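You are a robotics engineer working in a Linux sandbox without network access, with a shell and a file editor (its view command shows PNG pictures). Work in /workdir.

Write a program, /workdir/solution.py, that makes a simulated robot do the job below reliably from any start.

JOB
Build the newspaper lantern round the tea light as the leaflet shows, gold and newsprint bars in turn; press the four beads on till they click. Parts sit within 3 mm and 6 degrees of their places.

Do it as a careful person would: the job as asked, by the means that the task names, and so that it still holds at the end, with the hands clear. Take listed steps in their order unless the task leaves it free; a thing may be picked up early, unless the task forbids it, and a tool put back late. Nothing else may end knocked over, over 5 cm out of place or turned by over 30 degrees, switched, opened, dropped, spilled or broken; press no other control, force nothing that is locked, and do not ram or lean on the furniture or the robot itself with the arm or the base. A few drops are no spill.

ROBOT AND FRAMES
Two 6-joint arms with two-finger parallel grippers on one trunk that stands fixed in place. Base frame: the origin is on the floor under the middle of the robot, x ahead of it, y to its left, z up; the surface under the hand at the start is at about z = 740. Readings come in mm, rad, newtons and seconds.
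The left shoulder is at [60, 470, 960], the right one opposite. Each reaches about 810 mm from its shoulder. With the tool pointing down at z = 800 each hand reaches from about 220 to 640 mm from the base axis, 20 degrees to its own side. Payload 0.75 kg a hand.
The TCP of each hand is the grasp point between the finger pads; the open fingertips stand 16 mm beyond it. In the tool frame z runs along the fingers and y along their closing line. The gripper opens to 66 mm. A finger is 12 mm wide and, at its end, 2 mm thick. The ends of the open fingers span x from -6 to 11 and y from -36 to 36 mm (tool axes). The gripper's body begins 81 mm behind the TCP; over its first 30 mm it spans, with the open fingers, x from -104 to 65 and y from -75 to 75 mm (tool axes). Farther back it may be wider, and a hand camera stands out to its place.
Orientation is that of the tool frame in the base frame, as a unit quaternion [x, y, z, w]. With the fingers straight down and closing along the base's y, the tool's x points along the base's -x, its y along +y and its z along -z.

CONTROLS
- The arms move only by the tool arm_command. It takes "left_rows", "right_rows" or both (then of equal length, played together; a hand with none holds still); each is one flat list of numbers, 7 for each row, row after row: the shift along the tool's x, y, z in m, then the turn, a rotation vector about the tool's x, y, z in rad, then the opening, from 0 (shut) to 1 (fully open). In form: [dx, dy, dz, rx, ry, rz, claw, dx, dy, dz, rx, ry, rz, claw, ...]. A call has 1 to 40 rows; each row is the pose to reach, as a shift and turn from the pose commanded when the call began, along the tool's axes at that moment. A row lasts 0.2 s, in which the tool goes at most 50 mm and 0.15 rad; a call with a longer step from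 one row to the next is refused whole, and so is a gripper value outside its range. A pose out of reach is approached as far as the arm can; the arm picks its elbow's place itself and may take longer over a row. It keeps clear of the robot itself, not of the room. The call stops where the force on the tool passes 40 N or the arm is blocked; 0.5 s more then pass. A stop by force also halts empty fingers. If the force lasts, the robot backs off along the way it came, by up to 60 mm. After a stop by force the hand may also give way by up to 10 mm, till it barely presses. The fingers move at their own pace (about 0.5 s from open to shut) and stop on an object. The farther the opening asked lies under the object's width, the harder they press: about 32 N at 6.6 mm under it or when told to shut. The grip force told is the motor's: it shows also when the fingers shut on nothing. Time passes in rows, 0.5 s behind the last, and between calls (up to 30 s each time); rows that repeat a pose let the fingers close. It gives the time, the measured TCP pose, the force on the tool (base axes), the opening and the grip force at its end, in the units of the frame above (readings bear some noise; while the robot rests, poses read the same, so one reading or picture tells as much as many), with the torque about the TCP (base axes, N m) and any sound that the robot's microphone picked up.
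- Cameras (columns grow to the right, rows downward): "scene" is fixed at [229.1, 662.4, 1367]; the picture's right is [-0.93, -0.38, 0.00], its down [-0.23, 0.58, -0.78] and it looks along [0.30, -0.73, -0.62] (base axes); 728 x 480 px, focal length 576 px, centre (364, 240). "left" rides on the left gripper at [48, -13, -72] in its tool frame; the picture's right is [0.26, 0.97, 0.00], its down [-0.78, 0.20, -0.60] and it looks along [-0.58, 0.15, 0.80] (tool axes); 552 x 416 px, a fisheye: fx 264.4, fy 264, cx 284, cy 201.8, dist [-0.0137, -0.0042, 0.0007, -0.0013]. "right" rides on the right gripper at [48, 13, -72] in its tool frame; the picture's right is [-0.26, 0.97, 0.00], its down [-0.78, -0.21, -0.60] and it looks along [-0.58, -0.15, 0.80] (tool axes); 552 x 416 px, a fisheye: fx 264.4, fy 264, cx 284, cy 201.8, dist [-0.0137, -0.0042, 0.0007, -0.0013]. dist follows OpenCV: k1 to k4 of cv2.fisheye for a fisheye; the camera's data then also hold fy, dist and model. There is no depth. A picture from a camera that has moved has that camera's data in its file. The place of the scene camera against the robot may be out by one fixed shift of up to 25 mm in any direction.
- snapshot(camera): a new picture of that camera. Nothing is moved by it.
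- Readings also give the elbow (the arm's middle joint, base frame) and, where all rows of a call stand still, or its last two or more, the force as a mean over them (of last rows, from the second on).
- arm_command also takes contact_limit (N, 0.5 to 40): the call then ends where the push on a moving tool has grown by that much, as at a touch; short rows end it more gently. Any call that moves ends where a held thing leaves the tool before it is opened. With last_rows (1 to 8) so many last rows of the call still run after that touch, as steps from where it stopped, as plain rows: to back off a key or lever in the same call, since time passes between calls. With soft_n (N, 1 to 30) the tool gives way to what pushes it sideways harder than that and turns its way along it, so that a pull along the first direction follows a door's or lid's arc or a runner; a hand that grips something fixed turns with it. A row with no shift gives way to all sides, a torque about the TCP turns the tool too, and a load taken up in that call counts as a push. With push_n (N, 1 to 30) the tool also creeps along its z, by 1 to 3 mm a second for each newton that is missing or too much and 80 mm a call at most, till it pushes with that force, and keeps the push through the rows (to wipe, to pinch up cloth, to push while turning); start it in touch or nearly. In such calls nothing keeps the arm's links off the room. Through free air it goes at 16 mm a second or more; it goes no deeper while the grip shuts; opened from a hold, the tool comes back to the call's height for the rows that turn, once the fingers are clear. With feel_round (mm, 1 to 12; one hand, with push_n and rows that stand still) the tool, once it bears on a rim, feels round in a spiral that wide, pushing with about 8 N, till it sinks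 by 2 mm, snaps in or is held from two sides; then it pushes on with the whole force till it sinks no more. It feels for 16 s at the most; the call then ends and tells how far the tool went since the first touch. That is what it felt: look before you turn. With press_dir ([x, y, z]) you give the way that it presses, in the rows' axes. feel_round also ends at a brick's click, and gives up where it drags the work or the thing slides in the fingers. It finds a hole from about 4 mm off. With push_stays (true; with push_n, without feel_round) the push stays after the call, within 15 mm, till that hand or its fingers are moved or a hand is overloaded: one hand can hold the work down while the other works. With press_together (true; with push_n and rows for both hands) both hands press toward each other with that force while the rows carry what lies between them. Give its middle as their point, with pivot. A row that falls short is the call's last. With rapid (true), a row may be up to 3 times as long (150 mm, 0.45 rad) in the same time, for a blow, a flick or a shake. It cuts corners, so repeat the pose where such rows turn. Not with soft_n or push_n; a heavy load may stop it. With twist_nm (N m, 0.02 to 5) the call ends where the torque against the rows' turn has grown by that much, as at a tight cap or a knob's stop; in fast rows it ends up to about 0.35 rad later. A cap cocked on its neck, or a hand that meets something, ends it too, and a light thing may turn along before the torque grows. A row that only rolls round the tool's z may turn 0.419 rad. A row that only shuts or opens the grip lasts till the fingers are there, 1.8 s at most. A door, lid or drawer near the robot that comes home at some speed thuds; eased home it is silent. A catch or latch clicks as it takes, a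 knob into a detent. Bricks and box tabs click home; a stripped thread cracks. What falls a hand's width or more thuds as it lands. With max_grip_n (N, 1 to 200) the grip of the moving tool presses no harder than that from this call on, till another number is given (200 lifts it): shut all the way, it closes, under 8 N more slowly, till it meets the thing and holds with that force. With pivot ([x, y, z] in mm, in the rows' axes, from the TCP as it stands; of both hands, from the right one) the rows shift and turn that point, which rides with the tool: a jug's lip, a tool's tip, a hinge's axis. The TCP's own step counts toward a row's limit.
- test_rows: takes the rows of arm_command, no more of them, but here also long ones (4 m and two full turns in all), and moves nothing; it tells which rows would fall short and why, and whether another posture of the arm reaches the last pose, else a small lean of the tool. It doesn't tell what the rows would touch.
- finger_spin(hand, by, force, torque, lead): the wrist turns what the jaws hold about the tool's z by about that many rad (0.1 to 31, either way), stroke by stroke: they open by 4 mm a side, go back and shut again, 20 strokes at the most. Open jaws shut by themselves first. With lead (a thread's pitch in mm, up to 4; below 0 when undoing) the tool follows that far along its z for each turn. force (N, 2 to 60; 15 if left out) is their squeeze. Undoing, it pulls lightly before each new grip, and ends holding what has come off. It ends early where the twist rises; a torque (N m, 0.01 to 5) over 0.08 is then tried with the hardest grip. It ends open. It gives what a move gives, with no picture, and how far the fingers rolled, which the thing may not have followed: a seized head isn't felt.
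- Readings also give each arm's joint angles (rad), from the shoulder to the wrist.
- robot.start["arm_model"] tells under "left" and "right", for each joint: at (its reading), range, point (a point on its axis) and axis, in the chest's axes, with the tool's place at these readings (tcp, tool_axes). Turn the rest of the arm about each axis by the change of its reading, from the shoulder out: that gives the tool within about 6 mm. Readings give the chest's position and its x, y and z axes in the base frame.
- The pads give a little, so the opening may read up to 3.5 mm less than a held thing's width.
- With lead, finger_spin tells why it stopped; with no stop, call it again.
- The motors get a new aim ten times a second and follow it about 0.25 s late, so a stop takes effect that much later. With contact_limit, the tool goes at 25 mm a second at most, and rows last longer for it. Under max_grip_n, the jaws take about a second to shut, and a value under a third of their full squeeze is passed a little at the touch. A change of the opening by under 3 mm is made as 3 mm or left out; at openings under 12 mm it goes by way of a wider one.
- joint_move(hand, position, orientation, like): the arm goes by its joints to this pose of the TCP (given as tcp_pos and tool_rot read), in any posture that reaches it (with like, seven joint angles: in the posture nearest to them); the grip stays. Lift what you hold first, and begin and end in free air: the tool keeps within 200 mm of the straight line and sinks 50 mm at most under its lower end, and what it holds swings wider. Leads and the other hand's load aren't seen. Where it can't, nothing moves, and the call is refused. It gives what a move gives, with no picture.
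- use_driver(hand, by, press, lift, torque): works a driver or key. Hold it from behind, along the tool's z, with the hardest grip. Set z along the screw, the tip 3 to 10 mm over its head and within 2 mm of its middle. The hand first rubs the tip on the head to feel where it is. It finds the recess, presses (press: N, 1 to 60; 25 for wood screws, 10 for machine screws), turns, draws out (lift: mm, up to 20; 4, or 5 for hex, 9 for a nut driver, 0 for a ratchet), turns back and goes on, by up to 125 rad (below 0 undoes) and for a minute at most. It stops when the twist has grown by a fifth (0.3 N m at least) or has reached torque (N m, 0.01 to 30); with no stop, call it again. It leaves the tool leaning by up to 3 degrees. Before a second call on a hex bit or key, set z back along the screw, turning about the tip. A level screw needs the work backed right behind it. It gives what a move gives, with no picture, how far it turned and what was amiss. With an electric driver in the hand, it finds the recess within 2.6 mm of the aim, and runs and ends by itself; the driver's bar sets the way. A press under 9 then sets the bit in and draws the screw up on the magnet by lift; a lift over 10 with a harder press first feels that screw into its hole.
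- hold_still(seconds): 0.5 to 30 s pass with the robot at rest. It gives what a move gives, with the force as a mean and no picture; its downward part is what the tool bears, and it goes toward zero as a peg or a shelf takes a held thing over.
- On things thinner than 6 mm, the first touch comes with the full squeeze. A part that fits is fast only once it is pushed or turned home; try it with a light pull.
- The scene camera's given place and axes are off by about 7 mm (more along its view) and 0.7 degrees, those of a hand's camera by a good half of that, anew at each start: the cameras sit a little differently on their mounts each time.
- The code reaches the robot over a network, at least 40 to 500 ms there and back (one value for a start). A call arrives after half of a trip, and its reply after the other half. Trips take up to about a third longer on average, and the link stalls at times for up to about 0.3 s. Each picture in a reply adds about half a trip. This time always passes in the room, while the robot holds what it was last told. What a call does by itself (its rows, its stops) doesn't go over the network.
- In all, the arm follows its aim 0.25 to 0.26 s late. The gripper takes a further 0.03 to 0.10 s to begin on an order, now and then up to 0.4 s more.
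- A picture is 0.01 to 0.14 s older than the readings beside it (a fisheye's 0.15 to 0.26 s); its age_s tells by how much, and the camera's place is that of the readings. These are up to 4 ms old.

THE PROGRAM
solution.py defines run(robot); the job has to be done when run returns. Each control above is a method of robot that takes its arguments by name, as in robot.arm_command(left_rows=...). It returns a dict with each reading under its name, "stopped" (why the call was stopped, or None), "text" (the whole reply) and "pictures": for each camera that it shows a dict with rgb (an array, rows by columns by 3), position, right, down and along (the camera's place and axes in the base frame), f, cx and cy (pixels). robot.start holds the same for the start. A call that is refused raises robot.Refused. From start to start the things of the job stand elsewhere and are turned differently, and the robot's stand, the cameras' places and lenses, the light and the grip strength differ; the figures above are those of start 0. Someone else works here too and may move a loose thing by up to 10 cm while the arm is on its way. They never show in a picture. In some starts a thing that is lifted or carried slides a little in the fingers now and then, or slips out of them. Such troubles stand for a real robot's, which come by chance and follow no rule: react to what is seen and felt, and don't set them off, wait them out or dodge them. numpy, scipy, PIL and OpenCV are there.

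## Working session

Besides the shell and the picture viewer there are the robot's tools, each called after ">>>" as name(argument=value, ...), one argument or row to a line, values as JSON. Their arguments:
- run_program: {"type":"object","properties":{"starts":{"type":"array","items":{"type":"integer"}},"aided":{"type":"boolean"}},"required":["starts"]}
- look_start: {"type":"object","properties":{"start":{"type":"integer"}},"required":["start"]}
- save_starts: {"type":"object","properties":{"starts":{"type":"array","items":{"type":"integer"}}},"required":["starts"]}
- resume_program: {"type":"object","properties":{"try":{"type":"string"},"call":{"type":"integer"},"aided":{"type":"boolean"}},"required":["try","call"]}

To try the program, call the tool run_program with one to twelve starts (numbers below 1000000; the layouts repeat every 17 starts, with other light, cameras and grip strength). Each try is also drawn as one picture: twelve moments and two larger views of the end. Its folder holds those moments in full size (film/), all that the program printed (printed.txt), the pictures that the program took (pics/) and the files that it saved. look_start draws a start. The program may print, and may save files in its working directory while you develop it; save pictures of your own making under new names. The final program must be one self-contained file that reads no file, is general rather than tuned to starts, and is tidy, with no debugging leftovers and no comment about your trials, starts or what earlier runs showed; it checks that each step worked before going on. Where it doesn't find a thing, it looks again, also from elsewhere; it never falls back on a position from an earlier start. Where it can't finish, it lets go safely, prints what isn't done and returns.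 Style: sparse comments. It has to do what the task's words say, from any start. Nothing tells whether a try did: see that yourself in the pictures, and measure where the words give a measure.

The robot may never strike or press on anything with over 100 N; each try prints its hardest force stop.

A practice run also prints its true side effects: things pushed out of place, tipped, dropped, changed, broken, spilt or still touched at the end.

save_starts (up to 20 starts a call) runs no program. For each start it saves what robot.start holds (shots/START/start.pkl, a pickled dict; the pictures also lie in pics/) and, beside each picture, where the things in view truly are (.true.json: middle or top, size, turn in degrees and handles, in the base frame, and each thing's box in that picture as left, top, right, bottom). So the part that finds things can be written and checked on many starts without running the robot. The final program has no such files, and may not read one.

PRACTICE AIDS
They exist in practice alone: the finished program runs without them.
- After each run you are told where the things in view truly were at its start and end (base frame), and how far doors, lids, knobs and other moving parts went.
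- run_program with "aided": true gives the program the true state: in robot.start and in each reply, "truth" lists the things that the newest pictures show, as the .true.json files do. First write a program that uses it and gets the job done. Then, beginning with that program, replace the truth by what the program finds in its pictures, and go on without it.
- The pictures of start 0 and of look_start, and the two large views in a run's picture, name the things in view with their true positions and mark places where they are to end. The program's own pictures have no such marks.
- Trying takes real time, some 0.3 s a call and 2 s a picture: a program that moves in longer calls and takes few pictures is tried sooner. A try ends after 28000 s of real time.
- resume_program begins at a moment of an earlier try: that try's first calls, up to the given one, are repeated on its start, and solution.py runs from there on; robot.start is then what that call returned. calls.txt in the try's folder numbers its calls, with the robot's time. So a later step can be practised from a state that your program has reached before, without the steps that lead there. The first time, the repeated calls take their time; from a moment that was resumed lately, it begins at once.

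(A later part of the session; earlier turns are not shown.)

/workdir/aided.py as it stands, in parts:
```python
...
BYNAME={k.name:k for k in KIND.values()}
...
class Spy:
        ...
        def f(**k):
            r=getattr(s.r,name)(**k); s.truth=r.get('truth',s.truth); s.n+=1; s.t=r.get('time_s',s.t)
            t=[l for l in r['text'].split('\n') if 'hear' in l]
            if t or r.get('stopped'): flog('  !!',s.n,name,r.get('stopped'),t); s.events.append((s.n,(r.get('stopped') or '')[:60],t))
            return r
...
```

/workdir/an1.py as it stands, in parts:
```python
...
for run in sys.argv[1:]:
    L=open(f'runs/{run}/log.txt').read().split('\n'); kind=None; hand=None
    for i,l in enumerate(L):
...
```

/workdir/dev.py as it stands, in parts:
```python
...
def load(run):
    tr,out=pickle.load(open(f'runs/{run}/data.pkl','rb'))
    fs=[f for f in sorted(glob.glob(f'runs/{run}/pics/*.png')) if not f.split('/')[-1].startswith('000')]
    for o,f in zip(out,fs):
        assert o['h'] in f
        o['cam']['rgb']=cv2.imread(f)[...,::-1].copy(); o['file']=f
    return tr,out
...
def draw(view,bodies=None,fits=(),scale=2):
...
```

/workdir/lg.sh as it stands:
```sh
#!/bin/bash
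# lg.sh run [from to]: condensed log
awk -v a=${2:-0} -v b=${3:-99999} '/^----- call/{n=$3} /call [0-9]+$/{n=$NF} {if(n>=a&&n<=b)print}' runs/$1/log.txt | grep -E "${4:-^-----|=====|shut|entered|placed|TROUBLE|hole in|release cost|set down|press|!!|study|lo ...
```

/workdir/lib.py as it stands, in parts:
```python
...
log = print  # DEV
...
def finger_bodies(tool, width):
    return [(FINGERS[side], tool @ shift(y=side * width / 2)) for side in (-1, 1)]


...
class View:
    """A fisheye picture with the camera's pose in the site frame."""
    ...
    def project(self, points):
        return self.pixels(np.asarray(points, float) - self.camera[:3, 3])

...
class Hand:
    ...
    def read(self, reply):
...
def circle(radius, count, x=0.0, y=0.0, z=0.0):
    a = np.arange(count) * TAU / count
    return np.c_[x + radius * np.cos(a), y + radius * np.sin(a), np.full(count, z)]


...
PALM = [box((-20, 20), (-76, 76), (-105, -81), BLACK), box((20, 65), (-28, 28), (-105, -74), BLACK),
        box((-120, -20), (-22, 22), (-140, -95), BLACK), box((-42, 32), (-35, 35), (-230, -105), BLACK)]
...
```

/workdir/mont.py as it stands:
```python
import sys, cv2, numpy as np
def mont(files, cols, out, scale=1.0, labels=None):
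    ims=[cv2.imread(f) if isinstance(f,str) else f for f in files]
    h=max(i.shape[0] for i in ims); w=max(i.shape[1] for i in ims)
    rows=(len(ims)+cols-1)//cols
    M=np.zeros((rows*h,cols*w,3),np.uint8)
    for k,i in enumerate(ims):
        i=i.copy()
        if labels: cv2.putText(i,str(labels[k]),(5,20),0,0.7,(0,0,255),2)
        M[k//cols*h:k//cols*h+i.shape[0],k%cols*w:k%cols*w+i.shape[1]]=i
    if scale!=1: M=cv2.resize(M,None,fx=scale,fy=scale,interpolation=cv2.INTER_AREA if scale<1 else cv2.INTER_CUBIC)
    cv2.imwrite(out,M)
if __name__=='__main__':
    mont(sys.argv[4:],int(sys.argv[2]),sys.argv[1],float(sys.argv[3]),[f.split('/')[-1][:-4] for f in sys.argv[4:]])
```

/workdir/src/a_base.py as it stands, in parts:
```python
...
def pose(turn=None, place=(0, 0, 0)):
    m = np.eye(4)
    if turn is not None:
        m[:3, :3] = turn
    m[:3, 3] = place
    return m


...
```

```bash
cd /workdir && cat > vw.py <<'E'
# viewer for logged pictures of a run
import pickle,glob,cv2,numpy as np
from lib import *
import lib; lib.log=lambda *a:None
from mont import mont
from dev import draw
np.set_printoptions(precision=2,suppress=True,linewidth=200)
from aided import truth,BYNAME
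class Run:
    def __init__(s,run):
        s.run=run; s.book=pickle.load(open(f'runs/{run}/log.pkl','rb'))
        calls=[int(l.split()[0]) for l in open(f'runs/{run}/calls.txt') if 'snapshot' in l]
        fs=[f for f in sorted(glob.glob(f'runs/{run}/pics/*.png')) if not f.split('/')[-1].startswith('000')]
        s.files=dict(zip(calls,fs)); s.by={b['n']:b for b in s.book}
    def view(s,n):
        b=s.by[n]; v=View(dict(b['cam'],rgb=cv2.imread(s.files[n])[...,::-1].copy()),b['camera']); i=int(b['h']=='right')
        v.blockers=finger_bodies(b['tools'][i],b['widths'][i])+finger_bodies(b['tools'][1-i],b['widths'][1-i])+[(PALM,b['tools'][1-i])]
        v.b=b; return v
    def crop(s,n,p,r=50,scale=4):
        v=s.view(n); x,y=v.project(np.array(p,float)); im=v.rgb[...,::-1].astype('u1')
        return cv2.warpAffine(im,np.array([[scale,0,scale*(r-x)],[0,scale,scale*(r-y)]]),(2*r*scale,2*r*scale),flags=cv2.INTER_CUBIC)
E
python - <<'E'
from vw import *
R=Run('024_start25'); print(len(R.files),len(R.book)); print([n for n in R.files if 690<n<710])
mont([R.files[n] for n in (701,702,704,705)],2,'v/a.png',1.2,(701,702,704,705))
E
```

```text
443 443
[691, 696, 697, 701, 702, 704, 705]
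```

View /workdir/v/a.png

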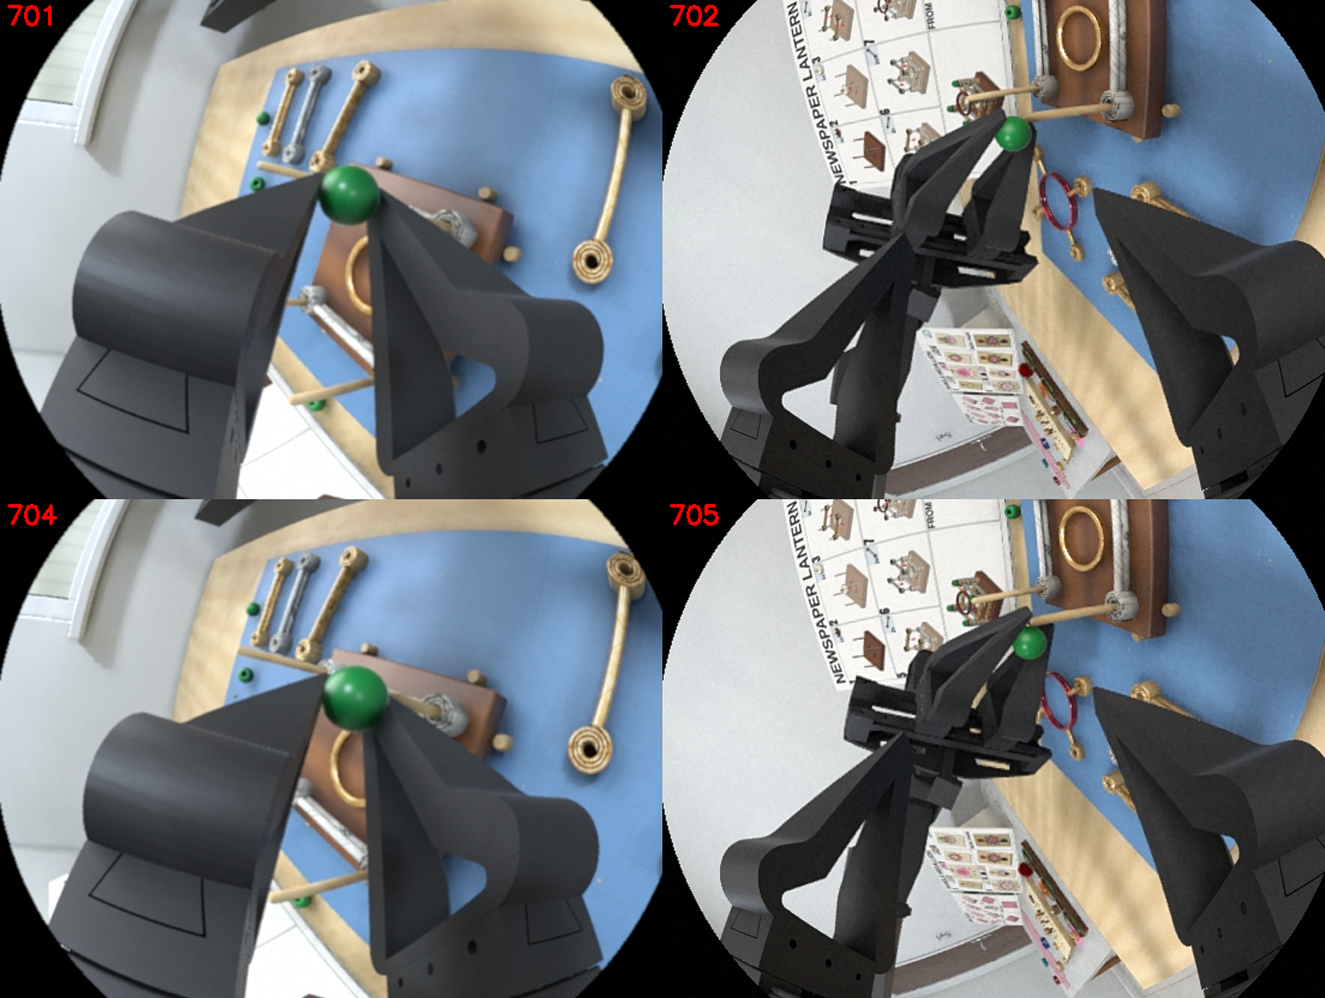

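```bash
cd /workdir && ls runs/024_start25/pics | sed -n '1,12p;600,606p'; ls runs/024_start25/pics | wc -l; python - <<'E'
from vw import *
R=Run('024_start25')
for n in (696,697,701,702,704,705): print(n,R.files[n],R.by[n]['h'])
E
./lg.sh 024_start25 680 706 . | head -60
```

```text
000_left.json
000_left.png
000_right.json
000_right.png
000_scene.json
000_scene.png
002_left.json
002_left.png
005_right.json
005_right.png
010_left.json
010_left.png
591_right.png
593_left.json
593_left.png
594_right.json
594_right.png
600_left.json
600_left.png
892
696 runs/024_start25/pics/482_left.png left
697 runs/024_start25/pics/483_right.png right
701 runs/024_start25/pics/488_left.png left
702 runs/024_start25/pics/489_right.png right
704 runs/024_start25/pics/491_left.png left
705 runs/024_start25/pics/492_right.png right
 [ -5.85 -212.86 40.04] TRUE [ -5. -213. 44.] yaw -146 tilt 111 call 682
 hole 0.16 0.36
 vantage left 0.55 [ 0.64 0.47 2.12 2.14 1.03 -1. ]
 look left [-0.57 0.24 -0.53 -0.05 -0.08 -0.04] 0.79 175
 fit bead [-1.81 5.43 -4.3 0. 0. 0. ] 0.91 10
 [-106.52 -4.97 161.37] TRUE [-108. -4. 160.] yaw -156 tilt 114 call 686
 hole 1.43 0.95
 hole in tool [0.96 0.03 0.26] expected [ 0.99 -0. -0.11]
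 release cost 0.2
 vantage left 1.08 [0.65 0.63 1.19 0.75 1.15 0.52]
 look left [0. 0. 0. 0. 0. 0.] 0.59 145
 look right [ 0.7 1.26 0.09 0.13 0.37 -0.17] 0.7 84
 fit bead [-2.69 -0.36 -0.46 0. -0. 0. ] 0.65 22
 [-41.41 -39.25 109.95] TRUE [-43. -39. 109.] yaw -138 tilt 2 call 691
 foot [ 0.01 -0.08 0. 0. -0. 0.14] part [-41.41 -39.25 109.95 -2.04 0.85 -26.66]
 settle [ 4.53 -0.62 0.77]
 settle [ 0.74 -0.38 -0.75]
 settle [ 0.17 -0.1 -1.84]
 settle [-0.28 -2.31 -1.52]
 look left [-0.25 -0.2 0.53 0.09 -0.11 0. ] 0.61 151
 look right [-0.09 0.42 -0.06 0.06 0.05 -0.03] 0.64 74
 fit bead [-2.42 0.15 -1.03 -0. -0. -0. ] 0.69 22
 [-44.36 -43.12 100.48] TRUE [-45. -44. 101.] yaw -138 tilt 3 call 697
 foot [-0.18 0.03 -0.02 -0. 0. 0.21] part [-44.36 -43.12 100.48 -2.67 -0.13 -26.65]
 offset [ 2.54 11.5 ]
 settle [ 0.64 0.08 -2.11]
 settle [-0.03 -0.98 -2.29]
 settle [-0.54 -0.29 -1.02]
 look left [ 0.04 0.02 0.27 0. -0.01 -0.01] 0.63 156
 look right [-0.03 0.06 -0.06 0.03 0.03 -0.01] 0.66 73
 fit bead [ 0.02 0.08 -0.01 -0. -0. -0. ] 0.74 25
 [-42.88 -42.58 101.77] TRUE [-43. -43. 102.] yaw -137 tilt 2 call 702
 foot [-0.14 0.15 -0.03 -0. 0. 0.25] part [-42.88 -42.58 101.77 -2.8 0.36 -26.48]
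 offset [ 1.08 12.79]
 look left [ 0. -0.01 0.11 0.01 -0. -0.01] 0.6 149
 look right [ 0.12 -0.1 -0.17 0.04 -0.03 -0.02] 0.67 82
 fit bead [ 0.08 -0.06 0.06 0. 0. 0. ] 0.72 23
 [-42.55 -41.42 100.59] TRUE [-43. -42. 101.] yaw -137 tilt 3 call 705
 foot [-0.1 0.26 -0. -0.01 0. 0.26] part [-42.55 -41.42 100.59 -1.67 -0.07 -26.5 ]
 entered 0.82 11.59 9.0
 settle [-0.48 1.94 5.89]
 settle [ 0.25 -0.69 2.06]
 settle [-0.05 -0.4 1.45]
 look left [0. 0. 0. 0. 0. 0.] 0.6 147
 look right [ 0.06 0.03 -0.03 0.01 0.04 0.02] 0.69 76
 fit bead [ 0.06 0. 0.03 -0. 0. -0. ] 0.7 23
```

```bash
cd /workdir && python - <<'E'
import re
s=open('vw.py').read()
s=s.replace("s.files=dict(zip(calls,fs));","s.files={int(f.split('/')[-1].split('_')[0]):f for f in fs};")
open('vw.py','w').write(s)
E
python - <<'E'
from vw import *
R=Run('024_start25'); print([n for n in R.files if 690<n<710])
ns=sorted(n for n in R.files if 699<n<708)[:4]
mont([R.files[n] for n in ns],2,'v/a.png',1.2,ns)
E
```

```text
[691, 696, 700, 705, 709]
```

View /workdir/v/a.png

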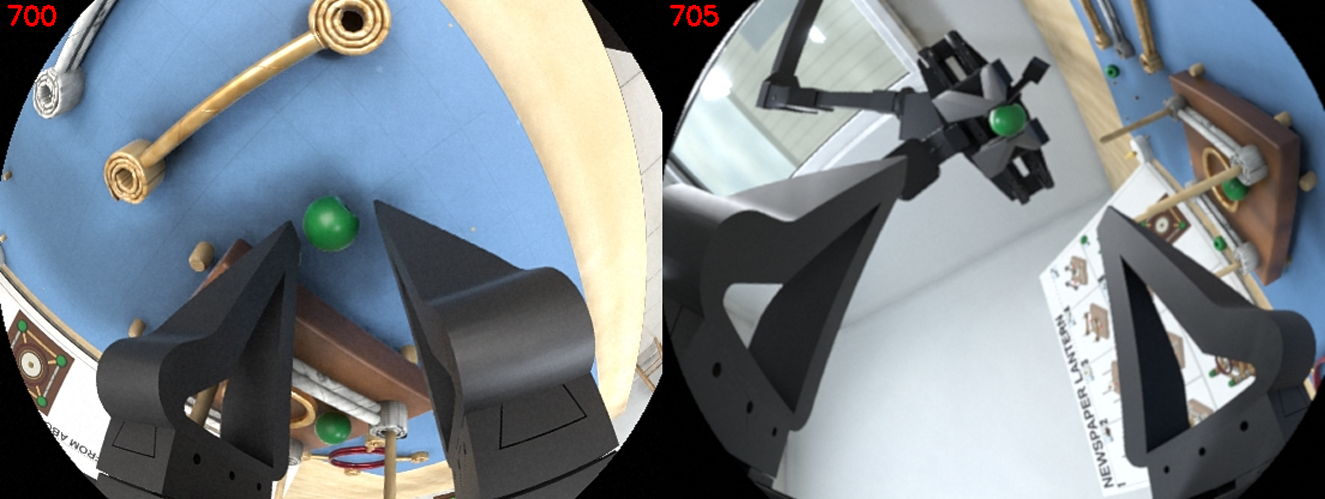

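```bash
cd /workdir && python - <<'E'
s=open('vw.py').read()
s=s.replace("s.files={int(f.split('/')[-1].split('_')[0]):f for f in fs};","s.files=dict(zip(calls,sorted(fs,key=lambda f:int(f.split('/')[-1].split('_')[0]))));")
open('vw.py','w').write(s)
E
python - <<'E'
from vw import *
R=Run('024_start25'); print(all(R.by[n]['h'] in f for n,f in R.files.items() if n in R.by))
ns=sorted(n for n in R.files if 699<n<708)[:4]
mont([R.files[n] for n in ns],2,'v/a.png',1.2,ns)
E
```

```text
True
```

View /workdir/v/a.png

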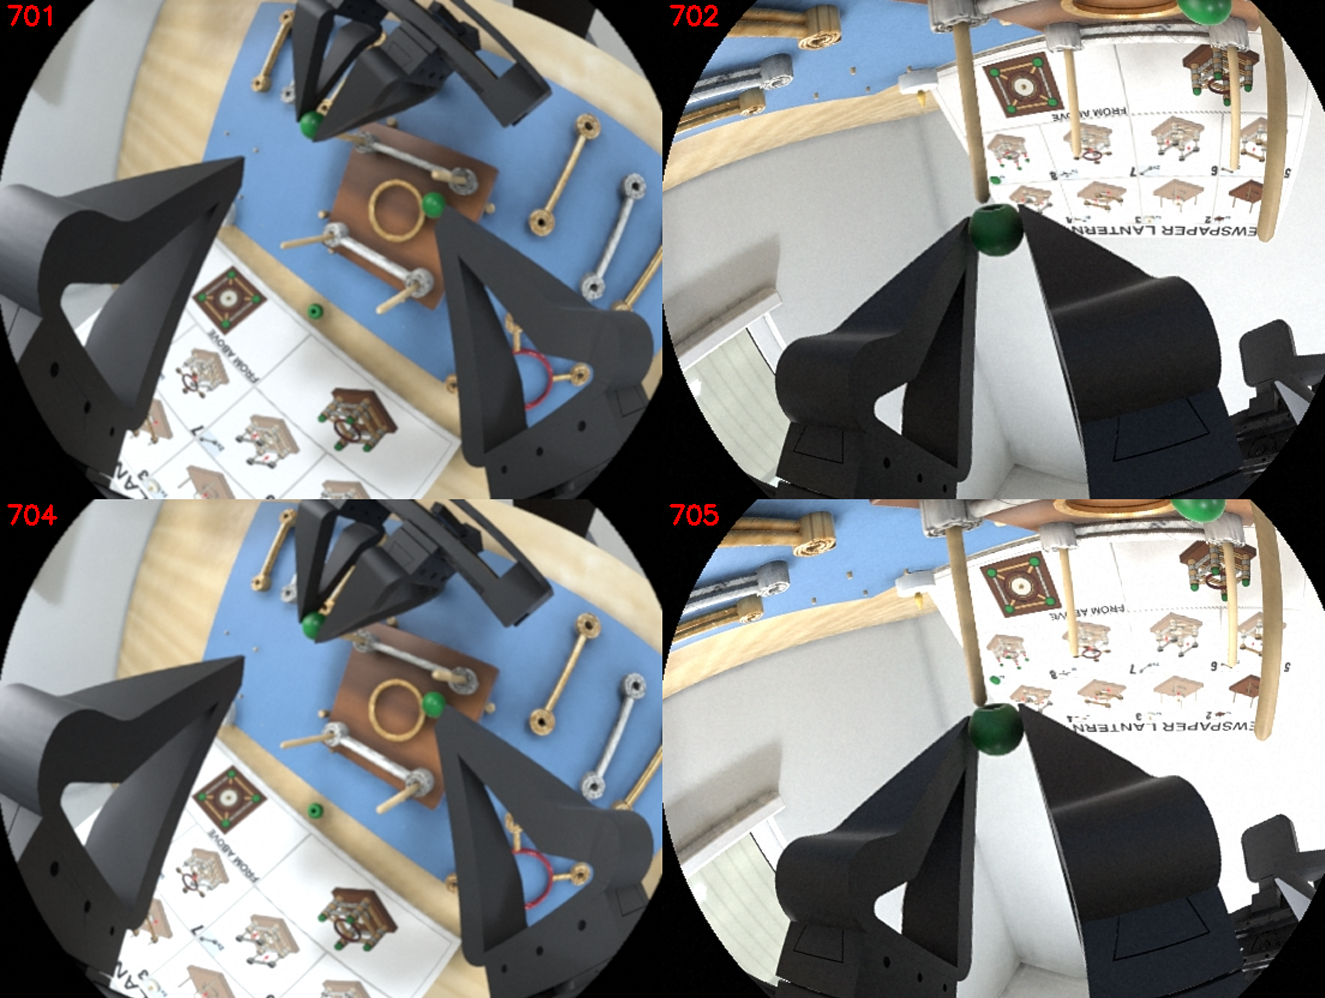

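```bash
cd /workdir && python - <<'E'
from vw import *
R=Run('024_start25'); ims=[]
for n in (701,702):
    v=R.view(n); b=v.b
    held=[(BYNAME[k].shape,p) for k,p,h in b['parts'] if h]
    ims.append(draw(v,[(BOARD,pose()),(FOOT,b['foot'])]+held+v.blockers))
print(b['tools'][1]); print([ (t['name'],t['centre'],t['yaw'],t['tilt']) for t in b['truth'] if 'foot' in t['name'] or 'board' in t['name']], b['S'][:3,3])
mont(ims,2,'v/a.png',0.85)
E
```

```text
[[ -0.26   0.42   0.87 -50.31]
 [  0.04   0.91  -0.42 -38.6 ]
 [ -0.96  -0.07  -0.26 109.62]
 [  0.     0.     0.     1.  ]]
[('lantern foot', [455.0, -8.0, 803.0], -84.0, 5), ('blue work board', [438.0, -10.0, 751.0], -90.0, 0)] [458. -10. 752.]
```

View /workdir/v/a.png

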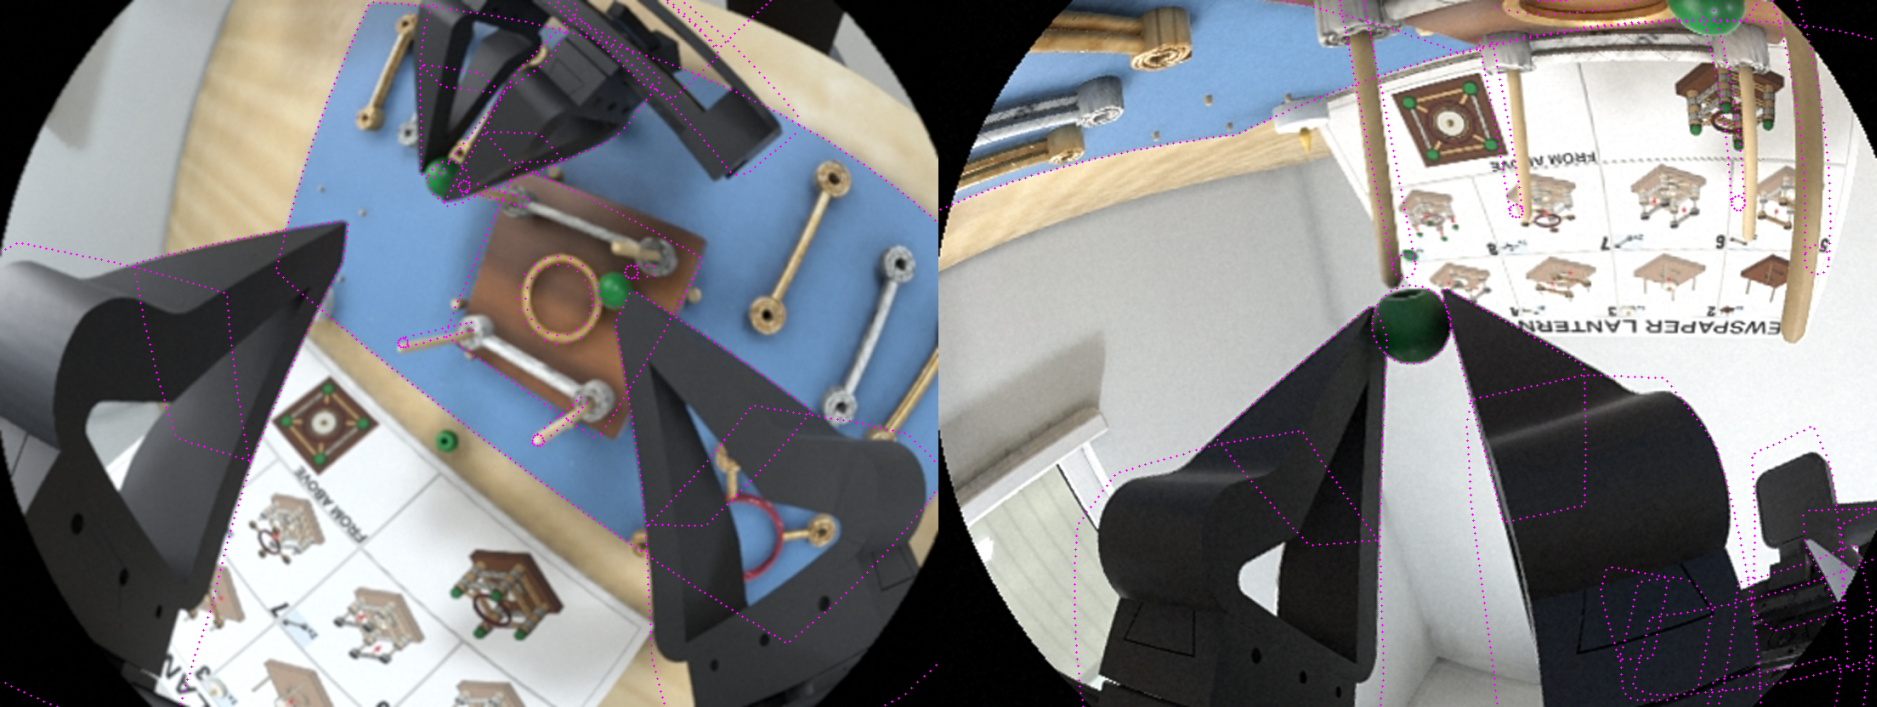

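```bash
cd /workdir && cat > an2.py <<'E'
import pickle,sys
for run in sys.argv[1:]:
    B=pickle.load(open(f'runs/{run}/log.pkl','rb')); last={}; out=[]
    for b in B:
        for t in b['truth']:
            if t['name'] in('lantern foot','blue work board'):
                v=([int(c) for c in t['centre']],int(t['yaw']),t['tilt']); p=last.get(t['name'])
                if p is None or max(abs(a-c) for a,c in zip(v[0]+[v[1],v[2]],p[0]+[p[1],p[2]]))>1:
                    out.append(f"{b['n']}:{t['name'][-5:]}{v}"); last[t['name']]=v
    print(run,' '.join(out[:14]).replace(', ',','))
E
python an2.py 024_start19 024_start23 024_start25 024_start18 017_start0
```

```text
024_start19 0: foot([508,-10,797],-90,0) 0:board([488,-10,751],-90,0)
024_start23 0: foot([458,-60,797],-90,0) 0:board([438,-60,751],-90,0) 522: foot([454,-60,802],-90,5) 526: foot([432,-62,822],-89,30) 530: foot([422,-63,826],-89,39) 534: foot([428,-61,823],-90,34) 539: foot([457,-60,803],-88,5) 874: foot([459,-58,803],-88,5) 878: foot([461,-58,803],-88,5) 896: foot([463,-57,803],-87,5)
024_start25 0: foot([458,-10,797],-90,0) 0:board([438,-10,751],-90,0) 435: foot([459,-12,799],-90,2) 451: foot([457,-15,804],-89,7) 457: foot([452,-9,803],-82,6) 517: foot([454,-10,803],-83,5) 649: foot([455,-8,803],-84,5) 812: foot([454,-10,803],-83,6) 875: foot([456,-11,803],-86,5) 1137: foot([457,-11,803],-88,5) 1152: foot([457,-10,803],-90,6) 1155: foot([456,-5,804],-88,6) 1158: foot([458,-5,805],-87,6)
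024_start18 0: foot([458,-60,797],-90,0) 0:board([438,-60,751],-90,0)Traceback (most recent call last):
  File "/workdir/an2.py", line 9, in <module>
    out.append(f"{b['n']}:{t['name'][-5:]}{v}"); last[t['name']]=v
                  ~^^^^^
KeyError: 'n'
```

```bash
cd /workdir && ./lg.sh 024_start25 97 160 . | grep -v settle | head -70
```

```text
 [-42.77 5.21 107.52] TRUE [-42. 3. 112.] yaw -91 tilt 1 call 102
 foot [ 0.07 0.01 -0.04 -0. -0.01 -0.02] part [-42.77 5.21 107.52 1.36 -3.33 91.15]
 look left [ 0.39 0.18 -0.13 -0.07 0.04 0.11] 0.96 201
 look right [0.04 0.39 0.01 0.04 0.04 0.03] 0.89 279
 fit newsprint bar [ 0.15 -0.16 0.11 -1.16 -1.05 -0.1 ] 0.45 54
 [-42.34 0.25 99.52] TRUE [-42. -2. 104.] yaw -92 tilt 3 call 108
 fit newsprint bar [ 0.14 -0.17 0.2 -1.09 -0.98 -0.12] 0.46 56
 [-42.33 0.24 99.61] TRUE [-42. -2. 104.] yaw -92 tilt 3 call 108
 foot [ 0.09 0.14 -0.03 -0.01 0. -0.11] part [-42.33 0.24 99.61 -0.28 -1.49 89.44]
 offset [ 0.51 75.36]
 look left [ 0.09 0.06 0.07 -0.03 0.01 0.07] 0.97 187
 look right [ 0.09 0.48 0.13 -0.01 0.06 -0.06] 0.96 303
 fit newsprint bar [ 0.21 0.01 -1.77 -0.9 1.2 0.19] 0.45 54
 [-42.54 2.81 88.19] TRUE [-42. 1. 94.] yaw -92 tilt 4 call 111
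 fit newsprint bar [ 0.2 -0.04 -1.81 -0.92 1.27 0.14] 0.44 54
 [-42.49 2.81 88.15] TRUE [-42. 1. 94.] yaw -92 tilt 4 call 111
TROUBLE a newsprint bar is not as it should be in the fingers
----- call 112 sim 198 real 341
 release cost 0.2
 vantage left 1.69 [ 1.18 0.35 2.2 -2.29 0.67 -1.87]
 look left [-0.01 0.09 0.06 -0.06 0.01 0.04] 0.97 237
 look right [ 0.21 0.13 0.14 -0.01 0.03 0.01] 0.96 308
 fit newsprint bar [ 0.17 0.05 -1.49 -0.97 0.8 0.2 ] 0.54 59
 [-41.18 1.46 113.88] TRUE [-40. -1. 120.] yaw -92 tilt 4 call 115
 foot [ 0.03 0.02 -0.01 -0. -0.01 -0.04] part [-41.18 1.46 113.88 -1.39 -0.5 89.5 ]
 look left [ 0.04 0.07 0.06 -0.01 0.01 0.02] 0.97 231
 look right [-0.01 0.11 -0.09 0. -0.01 -0.01] 0.94 305
 fit newsprint bar [ 0.09 -0.11 -0.49 -0.52 0.18 -0.19] 0.56 71
 [-41.43 0.78 101.43] TRUE [-41. -2. 108.] yaw -92 tilt 4 call 121
 foot [ 0.02 0.01 -0.03 -0. -0. -0.04] part [-41.43 0.78 101.43 -0.82 -0.44 89.35]
 offset [ 1.02 76.72]
 look left [-0.02 0.06 0.03 0.01 -0. 0.02] 0.97 191
 look right [-0.2 0.19 0.02 0.01 0.02 -0.02] 0.96 303
 fit newsprint bar [ 0. -0.1 -0.48 0.01 0.87 0.13] 0.51 56
 [-42.48 2.36 88.14] TRUE [-42. 0. 95.] yaw -92 tilt 4 call 124
 foot [ 0.01 -0.02 -0.01 0. -0. -0.07] part [-42.48 2.36 88.14 -0.75 0.5 89.88]
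 entered 2.56 63.83 73.0
 look left [-0.03 0.04 -0.05 -0.01 -0.02 0.01] 0.96 230
 look right [-0.54 -0.28 -0.99 0.12 -0.04 -0.07] 0.97 310
 fit newsprint bar [ 0.04 -0.04 -0.25 0.07 0.01 -0.23] 0.58 73
 [-41.44 0.59 100.8 ] TRUE [-41. -2. 107.] yaw -92 tilt 4 call 131
 foot [-0.05 -0.09 -0.07 0. 0. -0.06] part [-41.44 0.59 100.8 -0.36 -0.14 89.33]
 offset [ 0.99 76.01]
 look left [ 0.03 0.06 -0.05 0. -0. 0.01] 0.97 193
 look right [ 0.37 0.35 0.67 -0.12 0.01 0.08] 0.87 283
 fit newsprint bar [-0.01 -0.03 -0.1 -0.07 0.18 0.04] 0.49 55
 [-42.12 2.76 88.48] TRUE [-42. 0. 95.] yaw -91 tilt 3 call 134
 foot [ 0.04 0.03 0.02 -0. -0.01 -0.01] part [-42.12 2.76 88.48 -0.16 -0.3 89.83]
 entered 2.78 63.57 73.0
 look left [-0.08 0.02 0.06 0. 0. 0. ] 0.97 237
 look right [-0. 0.13 0.05 -0.01 0.01 -0.01] 0.9 291
 fit newsprint bar [-0. -0. 0.33 0.02 -0.32 -0.12] 0.55 65
 [-41.21 1.6 104.07] TRUE [-41. -1. 111.] yaw -92 tilt 4 call 141
 foot [ 0.02 -0. -0.02 -0. -0. -0.05] part [-41.21 1.6 104.07 0.29 -0.54 89.26]
 offset [ 1.88 79.54]
 look left [-0.02 0.03 0.03 -0. 0.01 0. ] 0.96 232
 look right [-0.01 -0.03 0.03 0.01 0. 0.01] 0.92 302
 fit newsprint bar [ 0. -0.03 0.26 0.03 -0.23 -0.07] 0.56 67
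 [-41.08 1.88 103.41] TRUE [-41. -1. 110.] yaw -92 tilt 4 call 144
 foot [ 0.01 -0. -0.03 -0. -0. -0.03] part [-41.08 1.88 103.41 0.06 -0.51 89.33]
 offset [ 2.17 78.77]
 look left [-0.01 0.02 0. -0. 0.01 0. ] 0.96 233
 look right [-0.18 -0.1 -0.2 0.03 -0.02 -0.03] 0.95 312
 fit newsprint bar [ 0.06 -0.01 -0.65 0. 0.57 0.01] 0.55 70
 [-41.16 1.31 100.25] TRUE [-41. -2. 107.] yaw -92 tilt 4 call 148
 foot [-0.03 -0.04 -0.05 -0. -0. -0.07] part [-41.16 1.31 100.25 -0.7 0.11 89.42]
 offset [ 1.59 75.76]
 look left [ 0. 0.05 0.01 -0.01 0.01 0. ] 0.96 231
 look right [ 0.07 0.21 0.14 -0.04 0. 0.02] 0.89 289
 fit newsprint bar [-0.01 -0.03 0.36 0.03 -0.28 -0.09] 0.54 64
```

```bash
cd /workdir && ./lg.sh 024_start25 420 452 . | cut -c1-130 | head -50; grep -n "snap\|press\|=====" runs/024_start23/log.txt | sed 's/  */ /g' | cut -c1-110 | head -40; python - <<'E'
from vw import *
R=Run('024_start25'); 
ns=sorted(n for n in R.files if 425<n<452); print(ns); ns=ns[-8:]
mont([R.files[n] for n in ns],4,'v/a.png',0.85,ns)
E
```

```text
 [-39.88 48.64 116.17] TRUE [-40. 49. 116.] yaw -59 tilt 9 call 420
 foot [-0.2 0.04 -0.01 -0.01 0. 0.38] part [-39.88 48.64 116.17 -0.73 -0.49 133.52]
 settle [0.63 2.95 3.27]
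 settle [0.77 0.14 2.43]
 settle [1.48 0.36 1.26]
 settle [0.03 1.12 1.15]
 look left [ 0.08 -0.04 0.15 -0.02 0.04 -0.03] 0.9 225
 look right [-0.39 -0.2 0.06 -0.04 0.01 -0. ] 0.94 140
 fit bead [-0.02 -0.01 0.08 -0. -0. -0. ] 1.0 39
 [-42.04 43.79 102.77] TRUE [-42. 44. 103.] yaw -58 tilt 9 call 426
 foot [-0.13 -0.06 -0.02 -0.01 0. 0.37] part [-42.04 43.79 102.77 -1.14 -0.45 134.3 ]
 offset [ 2.14 13.79]
 settle [0.08 1.3 0.76]
 settle [1.11 0.37 1.14]
 settle [ 2.24 -0.05 1.4 ]
 settle [1.14 0.78 0.64]
 look left [-0.15 0.13 -0.11 -0.02 -0.03 -0.01] 0.88 216
 look right [-0.11 -0.23 0.13 -0.03 0.02 -0.02] 0.96 141
 fit bead [ 0.19 -0.17 0.21 -0. -0. 0. ] 1.0 38
 [-40.85 43.54 102.54] TRUE [-41. 44. 102.] yaw -58 tilt 9 call 432
 foot [-0.22 -0.04 -0. -0.01 0. 0.31] part [-40.85 43.54 102.54 -1.25 -0.36 134.68]
 offset [ 2.41 13.54]
 settle [1.17 1.28 0.48]
 settle [-0.3 0.56 0.64]
 look left [ 0.38 0.19 0.04 0.02 -0. -0.03] 0.78 195
 look right [ 0.06 -0. -0.02 -0.01 0.01 0. ] 0.72 89
 fit bead [-0.13 0.13 -0.12 0. -0. -0. ] 0.98 40
 [-42.72 43.04 102.11] TRUE [-43. 43. 102.] yaw -59 tilt 8 call 436
 foot [ 0.3 -1.03 0.01 0.01 -0. 0.13] part [-42.72 43.04 102.11 -0.86 -0.42 134.59]
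 offset [ 2.37 13.1 ]
 settle [ 3.03 1.03 -0.4 ]
 settle [0.7 1.27 0.91]
 settle [1.54 0.26 1.79]
 settle [-2.91 0.38 1.36]
 look left [-0.04 0.19 -0.1 0.01 -0.06 0.08] 0.77 185
 look right [ 0.07 -0.04 -0.02 -0.01 0.01 0. ] 0.67 82
 fit bead [ 0.06 0.05 0.08 -0. -0. 0. ] 0.95 41
 [-44.47 42.26 103.18] TRUE [-44. 43. 103.] yaw -59 tilt 8 call 442
 foot [ 0.15 -0.33 0.07 -0. 0. 0.07] part [-44.47 42.26 103.18 -0.95 -0.02 134.23]
 offset [ 2.65 14.11]
 look left [ 0.41 0.16 -0.52 0.06 0.04 -0.05] 0.87 209
 look right [-0.21 -0.06 0.01 -0. 0. 0. ] 0.83 102
 fit bead [ 4.53 -4.51 3.54 0. 0. 0. ] 0.93 37
 [-40.62 51.26 91.92] TRUE [-40. 51. 92.] yaw -76 tilt 24 call 445
 foot [-0.01 -0.3 0.05 0. -0. 0.23] part [-40.62 51.26 91.92 -1.03 -0.24 134.67]
 entered 9.85 2.87 9.0
 settle [1.23 0.16 2.78]
 settle [1.65 0.78 1.21]
 settle [1.21 1.5 0.12]
 settle [0.41 0.57 1.14]
125:===== newsprint bar 1.9 right 0 [ 0.4 -287.5 3.72 0.27 -0.11 0.29] [ 9. -0. -3.55 0.47 -0. 3.11]
230:===== newsprint bar 9.4 right 1 [96.8 2.3 7. -0. 0. 1.83] [ 0. -0.43 -1.68 0.9 -0.37 -2.91]
363:===== bead 0.4 right 0 [-136.8 -114.8 7. 0. 0. 0. ] [ 0. 0. -3. 0. -0. 0.79]
443: !! 284 arm_command None ['heard: snap']
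444: press [ 5 10] True [ 1. -0.77 -1.89] [6.1, 7.0, 16.5]
471:===== bead 0.5 right 0 [ 113.2 -222.8 7. 0. 0. 0. ] [ 0.43 0.12 -2.97 0.02 -0.15 0.26]
548: press [ 5 10] False [ 0.88 -0.09 -0.1 ] [0.2, -0.5, 13.1]
549: press [14] False [ 1.27 0.1 -0.47] [-4.3, -8.3, 15.3]
550: press [18] False [ 1.33 0.09 -0.65] [11.6, 15.7, 27.6]
551: press [22] False [ 1.4 -0.07 -0.69] [4.5, 4.8, 28.3]
580:===== bead 0.5 right 0 [ -17.2 -188.8 7. 0. 0. 0. ] [ 0.39 -0.22 -2.97 -0.04 -0.15 -0.52]
782:===== bead 1.1 right 0 [-127.2 -296.8 -5. 0. 0. 0. ] [-0. -1.3 -2.7 -0.35 -0.35 -1.54]
820:===== bead 0.5 right 0 [-90. 11.2 7. 0. 0. 0. ] [ 0. 0.45 -2.97 0.12 -0.12 1.57]
864:===== bead 0.5 right 0 [-71.2 -96.3 7. 0. 0. 0. ] [-0.12 0.43 -2.97 0.14 -0.11 1.83]
918:===== bead 1.1 right 0 [-127.2 -296. -5. 0. 0. 0. ] [-0. -1.3 -2.7 -0.35 -0.35 -1.54]
957:===== bead 0.5 right 0 [-93.2 34. 7. 0. 0. 0. ] [ 0.12 0.43 -2.97 0.1 -0.13 1.31]
996:===== bead 0.5 right 0 [-76. -90.8 7. 0. 0. 0. ] [-0.12 0.43 -2.97 0.14 -0.11 1.83]
1050:===== bead 1.1 right 0 [-127.2 -296. -5. 0. 0. 0. ] [-0. -1.3 -2.7 -0.35 -0.35 -1.54]
1089:===== bead 0.5 right 0 [-93.2 32. 7. 0. 0. 0. ] [ 0.12 0.43 -2.97 0.1 -0.13 1.31]
1128:===== bead 0.5 right 0 [-87.2 -88. 7. 0. 0. 0. ] [ 0.43 -0.12 -2.97 -0.02 -0.15 -0.26]
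1182:===== bead 1.1 right 0 [-127.2 -296. -5. 0. 0. 0. ] [-0. -1.3 -2.7 -0.35 -0.35 -1.54]
1219:===== bead 0.5 right 0 [-90.8 36.8 7. 0. 0. 0. ] [ 0.12 0.43 -2.97 0.1 -0.13 1.31]
1256:===== bead 0.5 right 0 [-95.2 -69.2 7. 0. 0. 0. ] [ 0.45 0. -2.97 0. -0.15 0. ]
1310:===== bead 1.1 right 0 [-127.2 -296. -5. 0. 0. 0. ] [-0. -1.3 -2.7 -0.35 -0.35 -1.54]
1348:===== bead 0.5 right 0 [-85.2 38. 7. 0. 0. 0. ] [ 0.45 0. -2.97 0. -0.15 0. ]
1387:===== bead 0.5 right 0 [-95.2 -49.2 7. 0. 0. 0. ] [ 0.43 0.12 -2.97 0.02 -0.15 0.26]
1442:===== bead 1.1 right 0 [-126.4 -296. -5. 0. 0. 0. ] [-0. -1.3 -2.7 -0.35 -0.35 -1.54]
1480:===== bead 0.5 right 0 [-87.2 61.7 7. 0. 0. 0. ] [ 0.22 0.39 -2.97 0.08 -0.14 1.05]
1518:===== bead 0.6 right 0 [-95.2 -34. 7. 0. 0. 0. ] [ 0.22 -0.39 -2.97 -0.08 -0.14 -1.05]
[426, 431, 432, 435, 436, 441, 442, 444, 445, 451]
```

View /workdir/v/a.png

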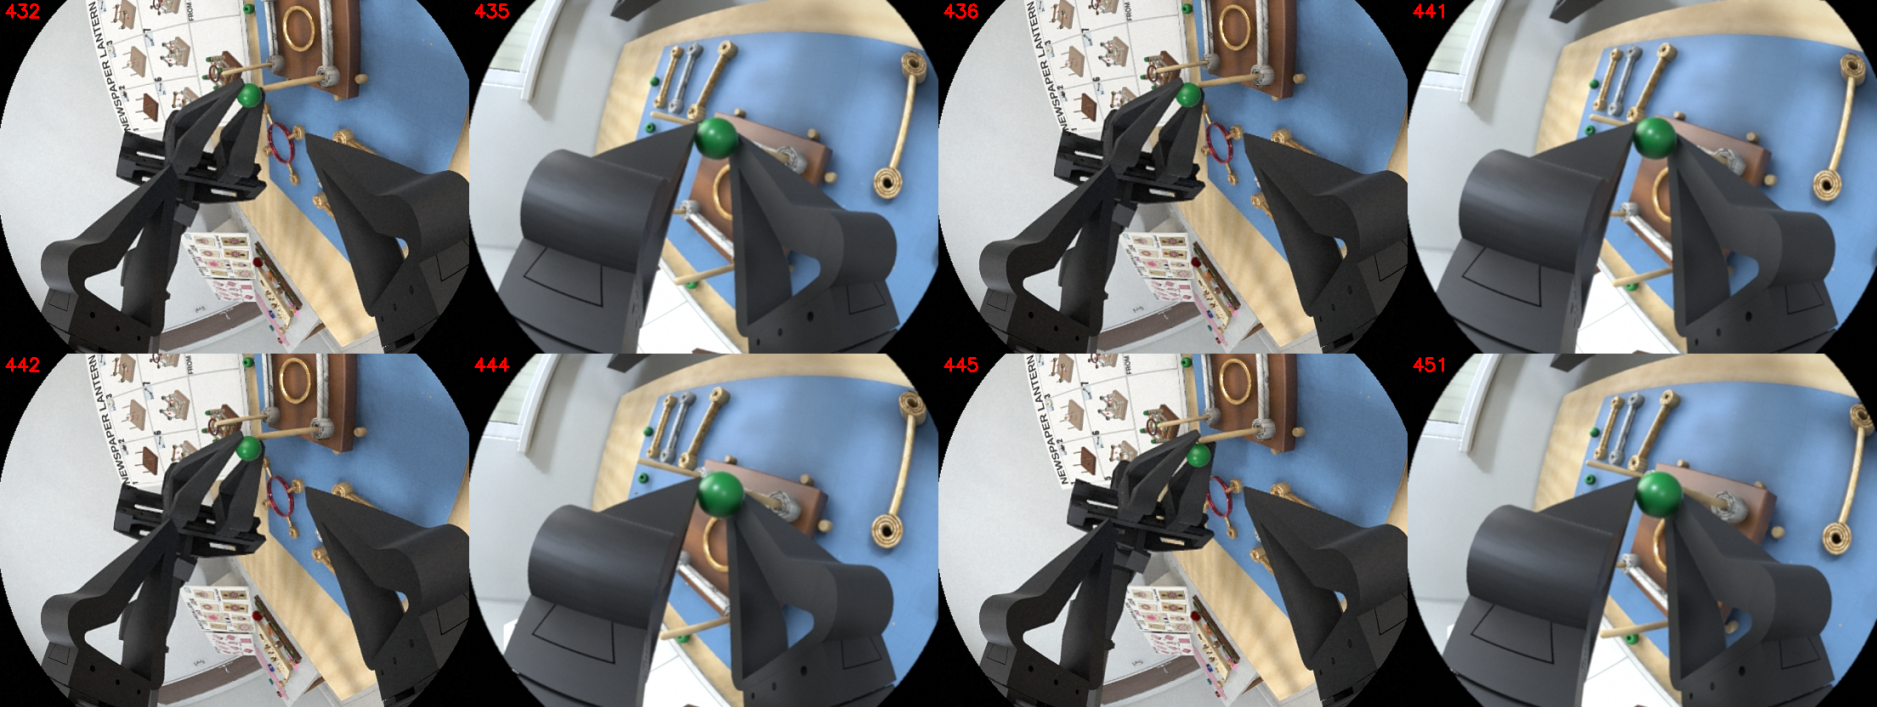

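```bash
cd /workdir && cat > an3.py <<'E'
from vw import *
import re
ims=[];labs=[]
for run in ('024_start19','024_start23','024_start18','024_start25'):
    R=Run(run); L=open(f'runs/{run}/log.txt').read().split('\n')
    for i,l in enumerate(L):
        if 'hole in tool' in l:
            m=re.match(r'\s*\[(.*?)\] TRUE.*call (\d+)',L[i-2])
            if not m: continue
            n=int(m.group(2)); p=[float(x) for x in m.group(1).split()]
            if n not in R.files or len(ims)>=24: continue
            im=R.crop(n,p,30,5); v=R.view(n); r=8.8*v.focal[0]/np.linalg.norm(v.camera[:3,3]-p)*5
            im=np.uint8(255*(im/255.)**0.7); cv2.circle(im,(150,150),int(r),(255,0,255),1)
            ims.append(im); labs.append(f'{run[-2:]}:{n} '+l.split('[')[1].split(']')[0].replace('  ',' ')[:16])
mont(ims,6,'v/a.png',1,labs)
E
python an3.py
```

```text
(no output)
```

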